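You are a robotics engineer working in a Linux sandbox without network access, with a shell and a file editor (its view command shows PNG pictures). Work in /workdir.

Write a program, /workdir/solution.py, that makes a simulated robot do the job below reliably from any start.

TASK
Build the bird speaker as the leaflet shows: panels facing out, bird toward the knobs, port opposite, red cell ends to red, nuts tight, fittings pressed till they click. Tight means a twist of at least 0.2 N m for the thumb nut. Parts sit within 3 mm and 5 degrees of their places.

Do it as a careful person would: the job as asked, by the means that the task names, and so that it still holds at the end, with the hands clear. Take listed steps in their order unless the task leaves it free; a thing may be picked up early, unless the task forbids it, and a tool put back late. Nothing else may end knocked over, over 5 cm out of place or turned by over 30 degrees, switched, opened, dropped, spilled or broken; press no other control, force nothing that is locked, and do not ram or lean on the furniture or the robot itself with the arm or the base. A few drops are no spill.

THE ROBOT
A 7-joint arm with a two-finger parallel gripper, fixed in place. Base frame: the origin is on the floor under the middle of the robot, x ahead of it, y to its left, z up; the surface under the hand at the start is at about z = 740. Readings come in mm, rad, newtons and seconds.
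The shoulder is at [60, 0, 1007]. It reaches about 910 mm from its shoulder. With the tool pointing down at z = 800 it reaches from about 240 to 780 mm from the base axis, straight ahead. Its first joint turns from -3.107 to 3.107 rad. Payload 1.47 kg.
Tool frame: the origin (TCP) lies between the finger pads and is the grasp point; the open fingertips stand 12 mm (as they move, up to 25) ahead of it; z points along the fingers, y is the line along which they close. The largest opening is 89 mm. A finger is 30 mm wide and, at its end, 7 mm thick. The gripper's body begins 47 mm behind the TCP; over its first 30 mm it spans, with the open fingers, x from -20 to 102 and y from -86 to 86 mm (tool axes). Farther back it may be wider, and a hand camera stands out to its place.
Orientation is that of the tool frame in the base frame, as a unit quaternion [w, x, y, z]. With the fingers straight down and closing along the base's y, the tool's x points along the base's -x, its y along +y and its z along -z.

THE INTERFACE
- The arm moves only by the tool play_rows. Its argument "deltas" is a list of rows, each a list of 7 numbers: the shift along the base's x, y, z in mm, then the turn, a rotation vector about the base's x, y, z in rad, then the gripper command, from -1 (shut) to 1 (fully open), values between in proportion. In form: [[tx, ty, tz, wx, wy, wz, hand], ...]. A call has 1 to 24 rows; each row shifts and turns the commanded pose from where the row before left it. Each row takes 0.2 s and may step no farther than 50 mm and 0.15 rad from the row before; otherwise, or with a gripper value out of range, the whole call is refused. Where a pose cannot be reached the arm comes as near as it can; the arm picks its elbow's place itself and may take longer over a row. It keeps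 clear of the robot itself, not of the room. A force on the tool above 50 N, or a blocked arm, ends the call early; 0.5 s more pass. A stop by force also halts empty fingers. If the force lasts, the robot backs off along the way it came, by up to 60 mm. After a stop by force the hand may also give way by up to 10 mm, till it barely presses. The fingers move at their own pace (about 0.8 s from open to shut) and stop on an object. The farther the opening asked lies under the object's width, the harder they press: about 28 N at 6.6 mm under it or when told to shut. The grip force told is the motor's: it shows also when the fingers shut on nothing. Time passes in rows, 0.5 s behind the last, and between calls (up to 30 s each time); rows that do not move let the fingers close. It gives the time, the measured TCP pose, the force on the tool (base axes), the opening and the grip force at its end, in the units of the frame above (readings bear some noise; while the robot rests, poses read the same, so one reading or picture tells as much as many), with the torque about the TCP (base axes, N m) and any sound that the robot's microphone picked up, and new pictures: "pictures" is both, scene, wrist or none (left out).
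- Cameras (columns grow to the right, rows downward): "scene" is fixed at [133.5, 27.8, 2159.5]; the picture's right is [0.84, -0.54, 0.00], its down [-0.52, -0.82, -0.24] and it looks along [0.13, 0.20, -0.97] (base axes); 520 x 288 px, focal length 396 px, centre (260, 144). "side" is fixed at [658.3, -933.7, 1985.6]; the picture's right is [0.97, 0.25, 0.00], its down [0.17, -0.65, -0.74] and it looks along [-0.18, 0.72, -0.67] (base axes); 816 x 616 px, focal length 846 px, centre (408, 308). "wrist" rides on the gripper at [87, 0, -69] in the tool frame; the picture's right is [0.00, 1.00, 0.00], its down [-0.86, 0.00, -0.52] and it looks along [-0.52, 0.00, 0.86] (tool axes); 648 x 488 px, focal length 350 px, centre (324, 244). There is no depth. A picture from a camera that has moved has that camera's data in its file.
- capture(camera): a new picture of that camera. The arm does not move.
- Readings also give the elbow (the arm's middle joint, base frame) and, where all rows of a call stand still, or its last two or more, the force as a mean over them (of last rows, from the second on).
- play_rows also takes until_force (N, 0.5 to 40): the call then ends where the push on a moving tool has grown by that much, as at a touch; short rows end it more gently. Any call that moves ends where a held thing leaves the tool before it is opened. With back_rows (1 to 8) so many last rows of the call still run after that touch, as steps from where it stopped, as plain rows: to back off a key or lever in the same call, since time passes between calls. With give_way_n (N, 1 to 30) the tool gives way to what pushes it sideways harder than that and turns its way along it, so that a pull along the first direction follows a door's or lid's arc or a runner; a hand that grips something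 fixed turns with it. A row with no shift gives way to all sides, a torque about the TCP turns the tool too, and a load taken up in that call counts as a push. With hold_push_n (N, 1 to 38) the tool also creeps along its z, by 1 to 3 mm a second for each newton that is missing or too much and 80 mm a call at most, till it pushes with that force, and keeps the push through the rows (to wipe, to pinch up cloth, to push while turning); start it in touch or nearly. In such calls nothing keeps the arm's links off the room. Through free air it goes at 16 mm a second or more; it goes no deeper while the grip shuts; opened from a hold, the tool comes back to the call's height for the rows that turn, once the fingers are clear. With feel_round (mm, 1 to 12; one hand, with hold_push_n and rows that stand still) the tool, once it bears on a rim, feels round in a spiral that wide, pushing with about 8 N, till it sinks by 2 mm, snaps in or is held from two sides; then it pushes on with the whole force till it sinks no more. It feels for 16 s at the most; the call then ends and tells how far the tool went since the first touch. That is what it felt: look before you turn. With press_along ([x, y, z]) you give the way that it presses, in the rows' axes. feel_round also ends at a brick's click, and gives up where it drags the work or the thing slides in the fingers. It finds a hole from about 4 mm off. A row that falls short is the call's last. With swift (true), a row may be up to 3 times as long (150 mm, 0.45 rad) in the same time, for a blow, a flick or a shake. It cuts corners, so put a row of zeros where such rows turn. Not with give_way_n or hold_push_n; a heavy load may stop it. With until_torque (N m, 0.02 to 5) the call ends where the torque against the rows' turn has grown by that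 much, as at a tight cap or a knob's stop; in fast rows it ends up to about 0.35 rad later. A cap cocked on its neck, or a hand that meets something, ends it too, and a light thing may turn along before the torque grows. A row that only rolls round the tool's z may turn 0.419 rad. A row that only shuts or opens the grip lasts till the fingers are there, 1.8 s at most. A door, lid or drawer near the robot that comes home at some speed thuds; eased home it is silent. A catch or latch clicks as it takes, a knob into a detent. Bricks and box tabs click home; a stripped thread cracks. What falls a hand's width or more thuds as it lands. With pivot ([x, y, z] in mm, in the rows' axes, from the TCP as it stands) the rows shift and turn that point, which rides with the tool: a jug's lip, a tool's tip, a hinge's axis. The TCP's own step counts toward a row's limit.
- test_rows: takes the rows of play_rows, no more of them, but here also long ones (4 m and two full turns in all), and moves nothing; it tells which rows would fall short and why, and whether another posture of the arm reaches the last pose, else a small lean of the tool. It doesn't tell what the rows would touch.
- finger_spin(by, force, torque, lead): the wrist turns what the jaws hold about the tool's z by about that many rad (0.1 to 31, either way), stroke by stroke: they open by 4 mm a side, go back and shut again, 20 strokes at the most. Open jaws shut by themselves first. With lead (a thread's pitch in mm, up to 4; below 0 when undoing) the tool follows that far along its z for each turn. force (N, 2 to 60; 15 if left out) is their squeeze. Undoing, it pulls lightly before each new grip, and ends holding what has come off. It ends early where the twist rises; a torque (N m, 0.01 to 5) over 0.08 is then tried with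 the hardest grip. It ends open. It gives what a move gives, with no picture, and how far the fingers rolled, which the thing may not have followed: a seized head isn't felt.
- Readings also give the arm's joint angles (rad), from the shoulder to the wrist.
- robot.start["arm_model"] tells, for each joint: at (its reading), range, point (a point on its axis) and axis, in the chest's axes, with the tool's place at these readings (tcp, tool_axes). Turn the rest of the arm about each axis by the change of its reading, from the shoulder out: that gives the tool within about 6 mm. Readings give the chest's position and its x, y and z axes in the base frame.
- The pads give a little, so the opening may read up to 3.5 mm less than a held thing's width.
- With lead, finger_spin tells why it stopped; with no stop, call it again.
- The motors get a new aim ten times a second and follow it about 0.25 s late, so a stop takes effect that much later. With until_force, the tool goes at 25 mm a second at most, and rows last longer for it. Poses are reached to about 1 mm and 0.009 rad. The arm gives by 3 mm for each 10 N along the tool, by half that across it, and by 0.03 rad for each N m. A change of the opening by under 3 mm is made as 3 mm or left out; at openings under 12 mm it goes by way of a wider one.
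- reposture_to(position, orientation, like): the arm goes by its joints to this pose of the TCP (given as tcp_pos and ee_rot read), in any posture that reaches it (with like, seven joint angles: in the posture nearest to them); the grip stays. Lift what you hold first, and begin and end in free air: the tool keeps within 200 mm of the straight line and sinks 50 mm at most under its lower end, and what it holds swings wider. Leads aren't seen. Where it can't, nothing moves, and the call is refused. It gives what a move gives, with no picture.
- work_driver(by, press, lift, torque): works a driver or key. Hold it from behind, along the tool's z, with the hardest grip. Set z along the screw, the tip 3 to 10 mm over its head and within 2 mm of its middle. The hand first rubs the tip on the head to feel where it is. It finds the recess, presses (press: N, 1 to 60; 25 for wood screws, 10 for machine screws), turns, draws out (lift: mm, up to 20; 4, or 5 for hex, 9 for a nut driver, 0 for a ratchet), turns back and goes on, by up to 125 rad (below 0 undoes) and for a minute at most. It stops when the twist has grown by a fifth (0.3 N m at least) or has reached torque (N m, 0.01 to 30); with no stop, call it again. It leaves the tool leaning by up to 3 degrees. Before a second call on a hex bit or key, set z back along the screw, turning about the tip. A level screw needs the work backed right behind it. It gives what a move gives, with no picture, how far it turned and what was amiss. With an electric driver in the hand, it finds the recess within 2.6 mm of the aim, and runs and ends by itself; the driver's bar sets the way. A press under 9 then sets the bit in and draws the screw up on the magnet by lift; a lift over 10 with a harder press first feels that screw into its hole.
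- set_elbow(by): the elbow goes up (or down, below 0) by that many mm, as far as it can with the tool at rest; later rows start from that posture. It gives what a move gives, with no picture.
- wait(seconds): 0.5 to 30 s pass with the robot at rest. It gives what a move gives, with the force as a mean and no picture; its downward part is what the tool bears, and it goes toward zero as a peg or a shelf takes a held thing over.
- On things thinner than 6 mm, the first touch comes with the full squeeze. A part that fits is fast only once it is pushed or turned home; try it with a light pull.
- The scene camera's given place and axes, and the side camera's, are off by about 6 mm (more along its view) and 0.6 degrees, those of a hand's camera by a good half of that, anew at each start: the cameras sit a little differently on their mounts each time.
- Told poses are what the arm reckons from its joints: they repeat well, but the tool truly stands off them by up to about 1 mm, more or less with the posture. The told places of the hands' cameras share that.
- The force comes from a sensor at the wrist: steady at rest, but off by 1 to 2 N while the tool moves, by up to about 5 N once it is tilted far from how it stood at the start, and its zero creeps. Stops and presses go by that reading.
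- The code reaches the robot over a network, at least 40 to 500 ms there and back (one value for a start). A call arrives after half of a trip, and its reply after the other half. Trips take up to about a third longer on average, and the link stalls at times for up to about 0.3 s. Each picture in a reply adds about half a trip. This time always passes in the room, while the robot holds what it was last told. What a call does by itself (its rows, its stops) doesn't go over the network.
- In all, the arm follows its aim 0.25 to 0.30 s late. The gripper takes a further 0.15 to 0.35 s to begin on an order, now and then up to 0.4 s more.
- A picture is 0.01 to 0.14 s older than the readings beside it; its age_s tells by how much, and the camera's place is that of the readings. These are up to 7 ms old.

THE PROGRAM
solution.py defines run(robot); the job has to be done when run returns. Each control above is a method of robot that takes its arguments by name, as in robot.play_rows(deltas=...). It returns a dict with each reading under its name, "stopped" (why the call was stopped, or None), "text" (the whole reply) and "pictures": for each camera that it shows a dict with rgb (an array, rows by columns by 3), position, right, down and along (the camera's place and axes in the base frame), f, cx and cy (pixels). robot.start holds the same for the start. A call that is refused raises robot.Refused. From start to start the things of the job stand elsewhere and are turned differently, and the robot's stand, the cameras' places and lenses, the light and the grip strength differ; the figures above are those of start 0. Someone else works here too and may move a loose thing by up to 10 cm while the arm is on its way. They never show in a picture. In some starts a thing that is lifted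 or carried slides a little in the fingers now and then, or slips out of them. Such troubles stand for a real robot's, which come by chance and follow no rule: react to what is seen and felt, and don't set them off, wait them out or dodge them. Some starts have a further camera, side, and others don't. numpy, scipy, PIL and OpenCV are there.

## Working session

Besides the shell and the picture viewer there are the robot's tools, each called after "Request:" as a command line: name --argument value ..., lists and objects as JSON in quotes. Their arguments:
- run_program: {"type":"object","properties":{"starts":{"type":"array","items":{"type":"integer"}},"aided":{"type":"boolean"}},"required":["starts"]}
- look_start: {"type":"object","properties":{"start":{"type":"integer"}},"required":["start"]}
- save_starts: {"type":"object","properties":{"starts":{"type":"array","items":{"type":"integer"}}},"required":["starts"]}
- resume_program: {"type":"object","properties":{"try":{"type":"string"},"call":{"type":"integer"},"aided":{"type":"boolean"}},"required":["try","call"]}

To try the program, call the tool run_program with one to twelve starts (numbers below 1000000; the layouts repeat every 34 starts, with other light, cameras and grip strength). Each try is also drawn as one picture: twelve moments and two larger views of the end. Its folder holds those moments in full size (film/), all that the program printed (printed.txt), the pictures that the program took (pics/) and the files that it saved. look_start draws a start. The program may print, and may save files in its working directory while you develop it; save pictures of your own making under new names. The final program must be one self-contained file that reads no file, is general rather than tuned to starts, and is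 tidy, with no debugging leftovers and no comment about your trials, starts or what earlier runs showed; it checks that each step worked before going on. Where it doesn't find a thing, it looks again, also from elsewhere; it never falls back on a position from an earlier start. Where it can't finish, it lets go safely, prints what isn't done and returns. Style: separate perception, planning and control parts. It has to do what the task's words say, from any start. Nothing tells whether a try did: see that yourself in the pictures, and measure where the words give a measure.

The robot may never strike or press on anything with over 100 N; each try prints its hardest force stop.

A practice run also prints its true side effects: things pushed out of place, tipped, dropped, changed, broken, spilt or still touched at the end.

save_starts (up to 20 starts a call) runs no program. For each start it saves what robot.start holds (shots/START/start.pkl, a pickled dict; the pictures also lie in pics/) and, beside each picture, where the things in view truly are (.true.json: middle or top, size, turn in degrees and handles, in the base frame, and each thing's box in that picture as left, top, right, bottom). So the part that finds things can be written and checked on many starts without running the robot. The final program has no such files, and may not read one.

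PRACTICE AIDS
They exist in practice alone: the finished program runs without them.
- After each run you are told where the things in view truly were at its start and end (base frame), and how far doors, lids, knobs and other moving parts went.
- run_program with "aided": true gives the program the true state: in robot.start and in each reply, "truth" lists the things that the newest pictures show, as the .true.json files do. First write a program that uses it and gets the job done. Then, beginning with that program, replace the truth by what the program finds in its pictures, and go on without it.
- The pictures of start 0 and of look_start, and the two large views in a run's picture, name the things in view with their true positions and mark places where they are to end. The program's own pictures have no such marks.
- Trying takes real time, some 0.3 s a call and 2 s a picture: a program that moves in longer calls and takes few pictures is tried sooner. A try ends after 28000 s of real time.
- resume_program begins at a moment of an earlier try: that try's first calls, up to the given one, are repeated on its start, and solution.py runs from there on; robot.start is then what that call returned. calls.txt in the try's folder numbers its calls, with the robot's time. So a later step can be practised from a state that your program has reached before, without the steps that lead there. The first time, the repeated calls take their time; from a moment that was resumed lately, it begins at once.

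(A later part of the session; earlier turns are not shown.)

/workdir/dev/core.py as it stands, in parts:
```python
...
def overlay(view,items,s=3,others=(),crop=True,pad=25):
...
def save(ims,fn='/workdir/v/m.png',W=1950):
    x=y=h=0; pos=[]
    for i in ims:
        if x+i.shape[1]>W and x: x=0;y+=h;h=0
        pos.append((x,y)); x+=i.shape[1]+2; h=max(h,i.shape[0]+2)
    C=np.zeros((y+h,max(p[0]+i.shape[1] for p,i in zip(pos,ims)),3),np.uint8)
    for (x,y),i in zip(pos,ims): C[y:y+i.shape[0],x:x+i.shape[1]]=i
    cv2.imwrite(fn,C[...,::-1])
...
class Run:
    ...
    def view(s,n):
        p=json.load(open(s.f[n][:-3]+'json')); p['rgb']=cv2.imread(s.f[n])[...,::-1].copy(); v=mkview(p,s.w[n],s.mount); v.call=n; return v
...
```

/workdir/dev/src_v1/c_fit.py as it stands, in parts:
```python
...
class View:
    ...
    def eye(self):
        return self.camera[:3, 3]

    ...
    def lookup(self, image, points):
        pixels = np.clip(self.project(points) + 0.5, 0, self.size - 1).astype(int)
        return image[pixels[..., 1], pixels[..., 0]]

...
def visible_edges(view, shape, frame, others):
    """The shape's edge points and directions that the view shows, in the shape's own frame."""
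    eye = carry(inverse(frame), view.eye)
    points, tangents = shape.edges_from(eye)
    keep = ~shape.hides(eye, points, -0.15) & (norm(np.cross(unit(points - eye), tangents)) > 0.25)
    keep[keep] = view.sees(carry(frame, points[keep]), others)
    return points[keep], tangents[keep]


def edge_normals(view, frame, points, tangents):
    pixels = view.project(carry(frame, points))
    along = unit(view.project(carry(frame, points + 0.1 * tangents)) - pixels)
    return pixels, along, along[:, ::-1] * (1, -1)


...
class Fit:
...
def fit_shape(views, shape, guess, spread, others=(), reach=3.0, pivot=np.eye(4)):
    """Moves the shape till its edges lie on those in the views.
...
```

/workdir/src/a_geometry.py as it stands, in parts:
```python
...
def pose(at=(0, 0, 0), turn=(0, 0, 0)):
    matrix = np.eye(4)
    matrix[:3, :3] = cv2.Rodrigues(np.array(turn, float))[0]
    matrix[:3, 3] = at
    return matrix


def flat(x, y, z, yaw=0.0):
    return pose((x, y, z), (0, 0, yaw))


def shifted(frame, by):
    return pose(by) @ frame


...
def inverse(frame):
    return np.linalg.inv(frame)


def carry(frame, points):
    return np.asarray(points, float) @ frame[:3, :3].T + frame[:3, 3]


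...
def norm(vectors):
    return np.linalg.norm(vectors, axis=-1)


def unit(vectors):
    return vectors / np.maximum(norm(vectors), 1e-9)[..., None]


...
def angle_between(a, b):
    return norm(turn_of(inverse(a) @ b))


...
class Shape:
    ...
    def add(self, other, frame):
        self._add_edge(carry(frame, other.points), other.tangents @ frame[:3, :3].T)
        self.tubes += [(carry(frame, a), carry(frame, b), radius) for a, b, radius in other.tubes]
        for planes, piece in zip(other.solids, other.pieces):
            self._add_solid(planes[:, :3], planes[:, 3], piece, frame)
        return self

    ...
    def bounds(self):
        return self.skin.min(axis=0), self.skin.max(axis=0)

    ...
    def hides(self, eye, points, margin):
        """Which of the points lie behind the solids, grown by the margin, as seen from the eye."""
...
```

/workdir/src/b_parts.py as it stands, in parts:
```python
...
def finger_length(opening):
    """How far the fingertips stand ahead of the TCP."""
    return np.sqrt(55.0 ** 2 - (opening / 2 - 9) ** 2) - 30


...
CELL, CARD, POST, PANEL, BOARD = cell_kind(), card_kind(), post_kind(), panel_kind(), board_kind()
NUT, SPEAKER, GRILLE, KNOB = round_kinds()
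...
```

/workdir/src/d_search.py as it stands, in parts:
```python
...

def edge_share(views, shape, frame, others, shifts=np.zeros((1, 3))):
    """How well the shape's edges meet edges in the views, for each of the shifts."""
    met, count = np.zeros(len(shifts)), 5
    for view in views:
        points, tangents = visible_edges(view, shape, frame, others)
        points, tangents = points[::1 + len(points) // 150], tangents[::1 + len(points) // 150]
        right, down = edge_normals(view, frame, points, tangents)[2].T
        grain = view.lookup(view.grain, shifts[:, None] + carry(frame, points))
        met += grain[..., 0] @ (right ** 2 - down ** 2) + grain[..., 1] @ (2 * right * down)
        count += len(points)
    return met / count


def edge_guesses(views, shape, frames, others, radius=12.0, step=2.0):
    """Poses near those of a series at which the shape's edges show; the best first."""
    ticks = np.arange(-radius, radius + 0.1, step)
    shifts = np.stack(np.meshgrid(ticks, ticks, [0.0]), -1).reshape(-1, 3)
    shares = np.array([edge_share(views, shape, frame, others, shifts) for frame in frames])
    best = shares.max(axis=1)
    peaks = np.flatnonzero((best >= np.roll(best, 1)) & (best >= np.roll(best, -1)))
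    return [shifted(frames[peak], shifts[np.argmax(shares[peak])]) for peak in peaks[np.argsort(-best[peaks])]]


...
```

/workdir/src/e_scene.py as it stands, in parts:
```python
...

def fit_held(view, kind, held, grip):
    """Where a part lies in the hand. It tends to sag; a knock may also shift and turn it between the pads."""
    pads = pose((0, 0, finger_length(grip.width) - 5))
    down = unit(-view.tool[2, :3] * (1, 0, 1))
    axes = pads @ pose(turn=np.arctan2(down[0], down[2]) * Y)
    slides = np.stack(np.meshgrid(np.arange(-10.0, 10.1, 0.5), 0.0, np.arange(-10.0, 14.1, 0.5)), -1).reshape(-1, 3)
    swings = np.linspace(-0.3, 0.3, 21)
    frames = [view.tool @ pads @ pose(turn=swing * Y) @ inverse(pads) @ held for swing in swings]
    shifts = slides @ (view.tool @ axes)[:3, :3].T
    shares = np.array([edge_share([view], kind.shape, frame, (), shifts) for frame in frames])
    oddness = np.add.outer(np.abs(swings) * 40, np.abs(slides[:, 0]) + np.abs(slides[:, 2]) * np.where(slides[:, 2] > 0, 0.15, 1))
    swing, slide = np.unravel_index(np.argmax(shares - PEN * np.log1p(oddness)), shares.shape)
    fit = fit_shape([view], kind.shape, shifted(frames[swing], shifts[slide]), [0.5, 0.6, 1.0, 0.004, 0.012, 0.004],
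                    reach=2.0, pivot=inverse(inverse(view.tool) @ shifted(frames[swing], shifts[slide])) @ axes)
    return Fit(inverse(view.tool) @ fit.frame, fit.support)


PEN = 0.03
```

```bash
cd /workdir && cat > dev/t6.py <<'E'
# held fits against the truth
exec(open('/workdir/dev/core.py').read())
KN={'cell':(CELL,'batt'),'amplifier':(CARD,'ampl'),'post':(POST,'corner'),'port':(PANEL,'port'),'bird':(PANEL,'bird'),'rosette':(PANEL,'ros'),'top':(BOARD,'top'),'loudspeaker':(SPEAKER,'small'),'grille':(GRILLE,'brass'),'knob':(KNOB,'wooden')}
PEN=float(os.environ.get('PEN',PEN)); bad=[]; tot=0; nb=0
for s in sys.argv[1:]:
    R=Run(s); T=dict(R.truth); out=[]; L=[l.split() for l in open(R.d+'/log.txt')]; tool={}
    for l in open(R.d+'/replies.txt'):
        m=re.search(r'tcp_pos: (\[[^\]]*\]) \| ee_rot: (\[[^\]]*\])',l)
        if m: tool[int(l.split()[0])]=pose(eval(m[1]),Rotation.from_quat(np.roll(eval(m[2]),-1)).as_rotvec())
    for i,l in enumerate(L):
        if l[1]=='=====': cur=l[3]
        if len(L[i])<3 or l[1] not in('grip','held') or i<12 or 'cur' not in dir() or cur not in KN: continue
        kind,name=KN[cur]; n=int(l[0]); mid=(kind.shape.bounds[0]+kind.shape.bounds[1])/2*((1,0,1) if kind in(PANEL,CARD) else 1)
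        if os.environ.get('K') and not re.search(os.environ['K'],kind.name): continue
        C=[t for t in T[n] if t[0].startswith(name)]
        if not C: continue
        t=min(C,key=lambda t:norm(tool[n][:3,3]-t[1:4]))
        if norm(tool[n][:3,3]-t[1:4])>100: continue
        if l[1]=='grip':
            c=carry(inverse(tool[n]),t[1:4]); F=flat(*t[1:4],np.radians(t[4]))
            G=[g for g in kind.grips if abs(g.tool[2,1])<.01]
            grip=min(G,key=lambda g:norm((carry(inverse(g.tool),mid)-c)*(1,.0,1))+30*norm((inverse(g.tool)[:3,2]-tool[n][2,:3])*(1,0,1))+(5*angle_between(F@g.tool,tool[n]) if kind.symmetry else 0))
            held=inverse(grip.tool); continue
        v=R.view(n); t0=time.time(); f=fit_held(v,kind,held,grip); held=f.frame; dt=time.time()-t0
        d=carry(held,mid)-carry(inverse(v.tool),t[1:4]); tilt=np.degrees(np.arccos(min(1,(v.tool@held)[2,2])))
        if kind is CELL: tilt=t[5]
        ok=abs(d[0])<2 and abs(d[2])<2.2 and abs(tilt-t[5])<2.5; tot+=1; nb+=not ok
        if not ok or os.environ.get('ALL'): out.append('%s%d %s %.2f %.1f,%.1f %.0f/%d'%('' if ok else '*',n,cur[:4],f.support,d[0],d[2],tilt,t[5]))
        if not ok and len(bad)<12: bad.append(overlay(v,[(kind.shape,v.tool@held)],2))
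    print(s,'%.1fs'%dt,'; '.join(out))
print(nb,'of',tot)
if bad: save(bad)
E
python3 dev/t6.py 019_start1 019_start2 019_start3 > /tmp/a.txt & python3 dev/t6.py 019_start4 019_start6 019_start7; wait; cat /tmp/a.txt
```

```text
019_start4 0.1s *257 rose 0.52 -9.2,-10.8 17/1; *258 rose 0.67 -12.5,-21.8 7/20; *287 rose 0.53 -35.0,-29.4 17/32; *288 rose 0.64 -32.7,-38.7 23/30; *309 rose 0.45 -39.2,-39.0 23/34; *310 rose 0.47 -33.1,-31.4 18/31; *365 rose 0.56 -43.9,-18.9 23/31; *366 rose 0.54 -45.0,-29.4 42/17; *389 rose 0.32 -59.6,-19.4 42/44; *390 rose 0.31 -59.3,-11.1 42/45
019_start6 0.2s *394 rose 0.82 2.1,0.0 0/0; *460 top 0.23 -1.2,10.1 2/0
019_start7 0.2s *139 post 0.71 -2.1,2.4 2/1; *166 post 0.65 -2.4,1.5 0/0; *279 bird 0.65 -3.2,0.3 17/23; *280 bird 0.72 -5.1,1.7 10/6; *314 bird 0.52 -8.2,-2.2 12/3; *315 bird 0.68 -8.7,4.8 8/0
18 of 94
019_start1 0.3s *362 rose 0.66 2.1,-0.8 0/1; *388 rose 0.80 2.2,-0.4 0/0
019_start2 0.2s *156 post 0.76 -2.0,1.5 0/0; *157 post 0.77 -2.1,2.0 0/0; *255 bird 0.68 -11.8,6.8 11/1; *256 bird 0.72 -9.4,6.2 9/1; *409 rose 0.84 2.8,-1.4 2/0; *651 knob 0.59 -1.0,2.3 2/0; *652 knob 0.57 -1.5,2.4 1/0; *676 knob 0.49 32.6,-24.0 1/0
019_start3 0.2s *128 post 0.75 -3.4,1.6 0/0; *129 post 0.76 -3.1,1.3 0/0; *149 post 0.72 -3.0,1.4 0/0; *150 post 0.72 -3.3,1.3 0/0; *173 post 0.65 -3.2,1.4 0/0; *174 post 0.65 -2.4,1.4 0/0; *224 bird 0.68 -3.0,2.2 4/5; *357 rose 0.72 -1.8,2.3 0/0; *576 knob 0.59 -2.2,1.8 0/0; *623 knob 0.48 -4.0,-13.5 0/0
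20 of 110
```

```bash
cd /workdir && cat >> dev/t6.py <<'E'
E
sed -i 's/if not ok and len(bad)<12:/if (str(n) in os.environ["N"].split() if os.environ.get("N") else not ok) and len(bad)<12:/' dev/t6.py; N="257 255 460 128" python3 dev/t6.py 019_start4 019_start2 019_start6 019_start3 >/dev/null; grep -h "^128 \|^129 " runs/019_start3/log.txt; grep -h "^460 \|^459 " runs/019_start6/log.txt; grep -h "^255 " runs/019_start2/log.txt
```

```text
128   stayed/slid 0.68 0.74 [-0.9 0.0 1.1 | -2 4 0]
128 held 0.74 [-1.4 -0.0 1.6 | -2 3 0]
128 plinth 0.72 [-0.3 0.7 0.1 | 0 0 0]
129   stayed/slid 0.76 0.76 [-0.1 -0.0 0.1 | -2 2 0]
129 held 0.76 [-1.5 -0.1 1.7 | -4 5 1]
129 plinth 0.73 [0.1 -0.1 0.1 | -0 0 -1]
459   stayed/slid 0.83 0.83 [0.2 -0.3 -0.3 | -2 1 -1]
459 held 0.83 [0.2 -0.3 0.3 | -2 -1 -1]
459 plinth 0.73 [0.2 0.0 -0.1 | 0 0 -1]
460   stayed/slid 0.86 0.86 [0.0 0.0 -0.1 | -1 0 -0]
460 held 0.86 [0.2 -0.3 0.2 | -2 -0 -1]
460 plinth 0.71 [0.1 -0.0 -0.0 | 0 0 1]
255   stayed/slid 0.65 0.58 [-4.7 -0.3 8.0 | -0 -153 1]
255 held 0.65 [0.7 0.1 0.5 | -0 4 1]
255 plinth 0.71 [-0.1 -0.3 0.0 | -0 0 3]
```

View /workdir/v/m.png

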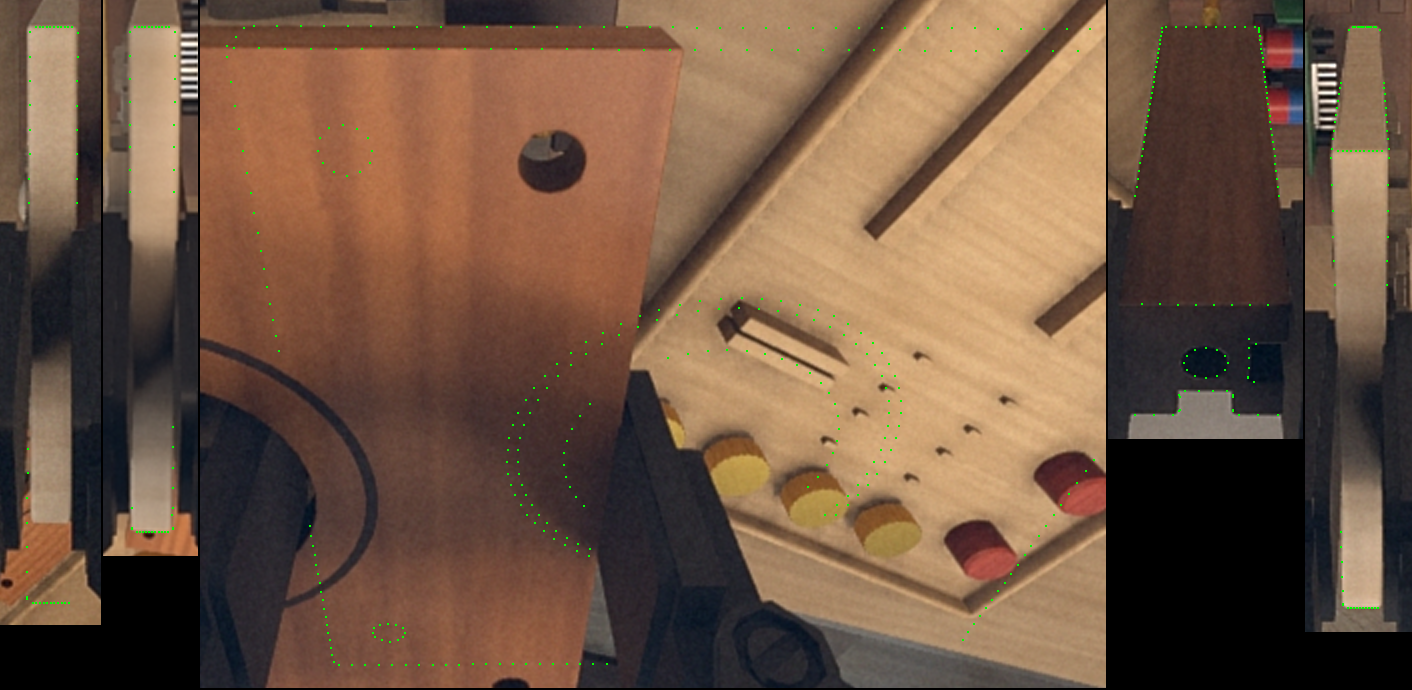

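```bash
cd /workdir && cat > dev/ed.py <<'E'
def sub(f,a,b,c=1):
    f='/workdir/src/'+[x for x in __import__('os').listdir('/workdir/src') if x.startswith(f+'_')][0]
    s=open(f).read(); assert a in s,(f,a); assert c==0 or s.count(a)==1,(f,s.count(a),a); open(f,'w').write(s.replace(a,b))
def cut(f,a,b,new):
    f='/workdir/src/'+[x for x in __import__('os').listdir('/workdir/src') if x.startswith(f+'_')][0]
    s=open(f).read(); i=s.index(a); j=s.index(b,i+1) if b else len(s); open(f,'w').write(s[:i]+new+s[j:])
E
python3 - <<'E'
exec(open('/workdir/dev/ed.py').read())
sub('d','''def edge_share(views, shape, frame, others, shifts=np.zeros((1, 3))):
    """How well the shape's edges meet edges in the views, for each of the shifts."""
    met, count = np.zeros(len(shifts)), 5
    for view in views:
        points, tangents = visible_edges(view, shape, frame, others)
        points, tangents = points[::1 + len(points) // 150], tangents[::1 + len(points) // 150]
        right, down = edge_normals(view, frame, points, tangents)[2].T
        grain = view.lookup(view.grain, shifts[:, None] + carry(frame, points))
''','''def edge_share(views, shape, frame, others, shifts=np.zeros((1, 3)), swing=np.eye(4)):
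    """How well the edges that the shape shows meet edges in the views, after the swing and each of the shifts."""
    met, count = np.zeros(len(shifts)), 5
    for view in views:
        points, tangents = visible_edges(view, shape, frame, others)
        points, tangents = points[::1 + len(points) // 150], tangents[::1 + len(points) // 150]
        right, down = edge_normals(view, swing @ frame, points, tangents)[2].T
        grain = view.lookup(view.grain, shifts[:, None] + carry(swing @ frame, points))
''')
cut('e','def fit_held(',None,'''def fit_held(view, kind, held, grip):
    """Where a part lies in the hand. It tends to sag; a knock may also shift and turn it between the pads."""
    down = -view.tool[2, :3]
    pads = view.tool @ pose((0, 0, finger_length(grip.width) - 5), np.arctan2(down[0], down[2]) * Y)
    slides = np.stack(np.meshgrid(np.arange(-10, 10.1, 0.5), 0.0, np.arange(-10, 14.1, 0.5)), -1).reshape(-1, 3)
    angles = np.linspace(-0.3, 0.3, 21)
    shifts, swings = slides @ pads[:3, :3].T, [pads @ pose(turn=angle * Y) @ inverse(pads) for angle in angles]
    shares = np.array([edge_share([view], kind.shape, view.tool @ held, (), shifts, swing) for swing in swings])
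    oddness = np.add.outer(40 * np.abs(angles), np.abs(slides[:, 0]) + np.maximum(0.15 * slides[:, 2], -slides[:, 2]))
    swing, shift = np.unravel_index(np.argmax(shares - PEN * np.log1p(oddness)), shares.shape)
    guess = shifted(swings[swing] @ view.tool @ held, shifts[shift])
    fit = fit_shape([view], kind.shape, guess, [0.5, 0.6, 1.0, 0.004, 0.012, 0.004], reach=2.0, pivot=inverse(guess) @ pads)
    return Fit(inverse(view.tool) @ fit.frame, fit.support)


PEN = 0.03
''')
E
sed -i "s/if norm(tool\[n\]\[:3,3\]-t\[1:4\])>100: continue/if norm(tool[n][:3,3]-t[1:4])>(100 if kind is not KNOB else 25) or kind is BOARD or (s=='019_start4' and n>260): continue/" dev/t6.py
python3 dev/t6.py 019_start1 019_start2 019_start3 > /tmp/a.txt & python3 dev/t6.py 019_start4 019_start6 019_start7; wait; cat /tmp/a.txt;  K=ampl ALL=1 python3 dev/t6.py 019_start4 019_start6
```

```text
019_start4 0.2s 
019_start6 0.3s *394 rose 0.82 2.1,0.0 0/0
019_start7 0.2s *139 post 0.71 -2.1,2.4 2/1; *166 post 0.65 -2.4,1.5 0/0; *279 bird 0.63 -5.7,1.5 17/23; *280 bird 0.71 -5.1,1.7 11/6; *314 bird 0.53 -6.9,-2.9 11/3; *315 bird 0.68 -8.7,4.9 8/0; *339 bird 0.70 -11.1,5.7 9/1
8 of 82
019_start1 0.3s *49 cell 0.54 -0.4,2.2 4/4; *306 bird 0.48 -18.1,-2.7 14/4; *307 bird 0.51 -19.7,3.4 17/1; *362 rose 0.66 2.1,-0.8 0/1; *388 rose 0.80 2.2,-0.4 0/0
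019_start2 0.2s *156 post 0.76 -2.0,1.5 0/0; *157 post 0.77 -2.1,2.0 0/0; *255 bird 0.72 -10.1,6.2 9/1; *256 bird 0.73 -9.4,6.2 9/1; *409 rose 0.77 -9.8,5.2 8/0; *651 knob 0.59 -1.0,2.3 2/0
019_start3 0.2s *128 post 0.75 -3.4,1.6 0/0; *129 post 0.76 -3.1,1.3 0/0; *149 post 0.72 -3.0,1.4 0/0; *150 post 0.72 -3.3,1.3 0/0; *173 post 0.65 -3.2,1.4 0/0; *174 post 0.65 -2.4,1.4 0/0; *224 bird 0.68 -3.0,2.2 4/5; *333 rose 0.62 -5.0,3.0 2/0; *357 rose 0.72 -1.8,2.3 0/0; *576 knob 0.59 -2.2,1.8 0/0
21 of 101
019_start4 0.3s 70 ampl 0.68 0.1,-0.9 0/0; 71 ampl 0.60 1.2,-0.8 0/1
019_start6 0.3s 88 ampl 0.71 1.1,-0.4 1/1; 89 ampl 0.62 1.0,-1.1 0/1; 117 ampl 0.72 1.2,-0.3 1/0; 118 ampl 0.65 1.0,-0.2 1/0; 143 ampl 0.80 1.4,-1.7 2/3; 144 ampl 0.75 1.6,-1.5 3/2; 166 ampl 0.71 0.4,-0.7 0/0; 167 ampl 0.69 -0.1,-0.2 0/0; 197 ampl 0.70 0.3,-0.4 0/0; 198 ampl 0.54 -0.1,-0.3 0/1
0 of 12
```

```bash
cd /workdir && python3 - <<'E'
exec(open('/workdir/dev/ed.py').read())
cut('d','def edge_share(','def edge_guesses(','''def edge_share(views, shape, frame, others, shifts=np.zeros((1, 3)), expected=0):
    """How well the shape's edge points, or the expected number of them, meet edges in the views; for each of the shifts."""
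    met, count = np.zeros(len(shifts)), 0
    for view in views:
        points, tangents = visible_edges(view, shape, frame, others)
        stride, count = 1 + len(points) // 150, count + len(points)
        points, tangents = points[::stride], tangents[::stride]
        right, down = edge_normals(view, frame, points, tangents)[2].T
        grain = view.lookup(view.grain, shifts[:, None] + carry(frame, points))
        met += stride * (grain[..., 0] @ (right ** 2 - down ** 2) + grain[..., 1] @ (2 * right * down))
    return met / (max(count, expected) + 5)


''')
sub('c','''    keep = ~shape.hides(eye, points, -0.15) & (norm(np.cross(unit(points - eye), tangents)) > 0.25)
''','''    rays = unit(points - eye)
    keep = ~shape.hides(eye, points, -0.15) & (norm(np.cross(rays, tangents)) > 0.25)
    keep[keep] = ~shape.hides(eye, points[keep] - 50 * rays[keep], 1.0)     # edges that merge with nearer ones
''')
sub('e','''    shifts, swings = slides @ pads[:3, :3].T, [pads @ pose(turn=angle * Y) @ inverse(pads) for angle in angles]
    shares = np.array([edge_share([view], kind.shape, view.tool @ held, (), shifts, swing) for swing in swings])
''','''    frames = [pads @ pose(turn=angle * Y) @ inverse(pads) @ view.tool @ held for angle in angles]
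    shifts, expected = slides @ pads[:3, :3].T, len(visible_edges(view, kind.shape, view.tool @ held, ())[0])
    shares = np.array([edge_share([view], kind.shape, frame, (), shifts, expected) for frame in frames])
''')
sub('e','shifted(swings[swing] @ view.tool @ held, shifts[shift])','shifted(frames[swing], shifts[shift])')
E
python3 dev/t6.py 019_start1 019_start2 019_start3 > /tmp/a.txt & python3 dev/t6.py 019_start4 019_start6 019_start7; wait; cat /tmp/a.txt
```

```text
019_start4 0.2s 
019_start6 0.3s *394 rose 0.82 2.1,0.0 0/0
019_start7 0.2s *139 post 0.71 -2.1,2.4 2/1; *166 post 0.65 -2.4,1.5 0/0; *279 bird 0.56 -5.6,0.7 14/23; *280 bird 0.53 -8.2,1.6 3/6; *314 bird 0.31 -19.3,0.7 4/3; *315 bird 0.40 -7.2,1.5 10/0
7 of 82
019_start1 0.3s *267 bird 0.58 6.3,-5.7 3/1; *268 bird 0.59 4.9,-4.3 2/1; *306 bird 0.43 3.3,-3.6 7/4; *307 bird 0.52 4.2,-4.2 4/1; *362 rose 0.66 2.1,-0.8 0/1; *388 rose 0.80 2.2,-0.4 0/0
019_start2 0.2s *156 post 0.76 -2.0,1.5 0/0; *157 post 0.77 -2.1,2.0 0/0; *409 rose 0.84 2.8,-1.4 2/0; *651 knob 0.59 -1.0,2.3 2/0
019_start3 0.2s *128 post 0.75 -3.4,1.6 0/0; *129 post 0.76 -3.1,1.3 0/0; *149 post 0.72 -3.0,1.4 0/0; *150 post 0.72 -3.3,1.3 0/0; *173 post 0.65 -3.2,1.4 0/0; *174 post 0.65 -2.4,1.4 0/0; *224 bird 0.68 -3.0,2.2 4/5; *255 bird 0.66 -3.5,-0.3 6/1; *256 bird 0.65 -4.4,0.5 6/1; *289 bird 0.58 -3.7,1.2 1/6; *290 bird 0.52 -3.2,1.1 1/6; *357 rose 0.72 -1.8,2.3 0/0; *576 knob 0.59 -2.2,1.8 0/0
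23 of 101
```

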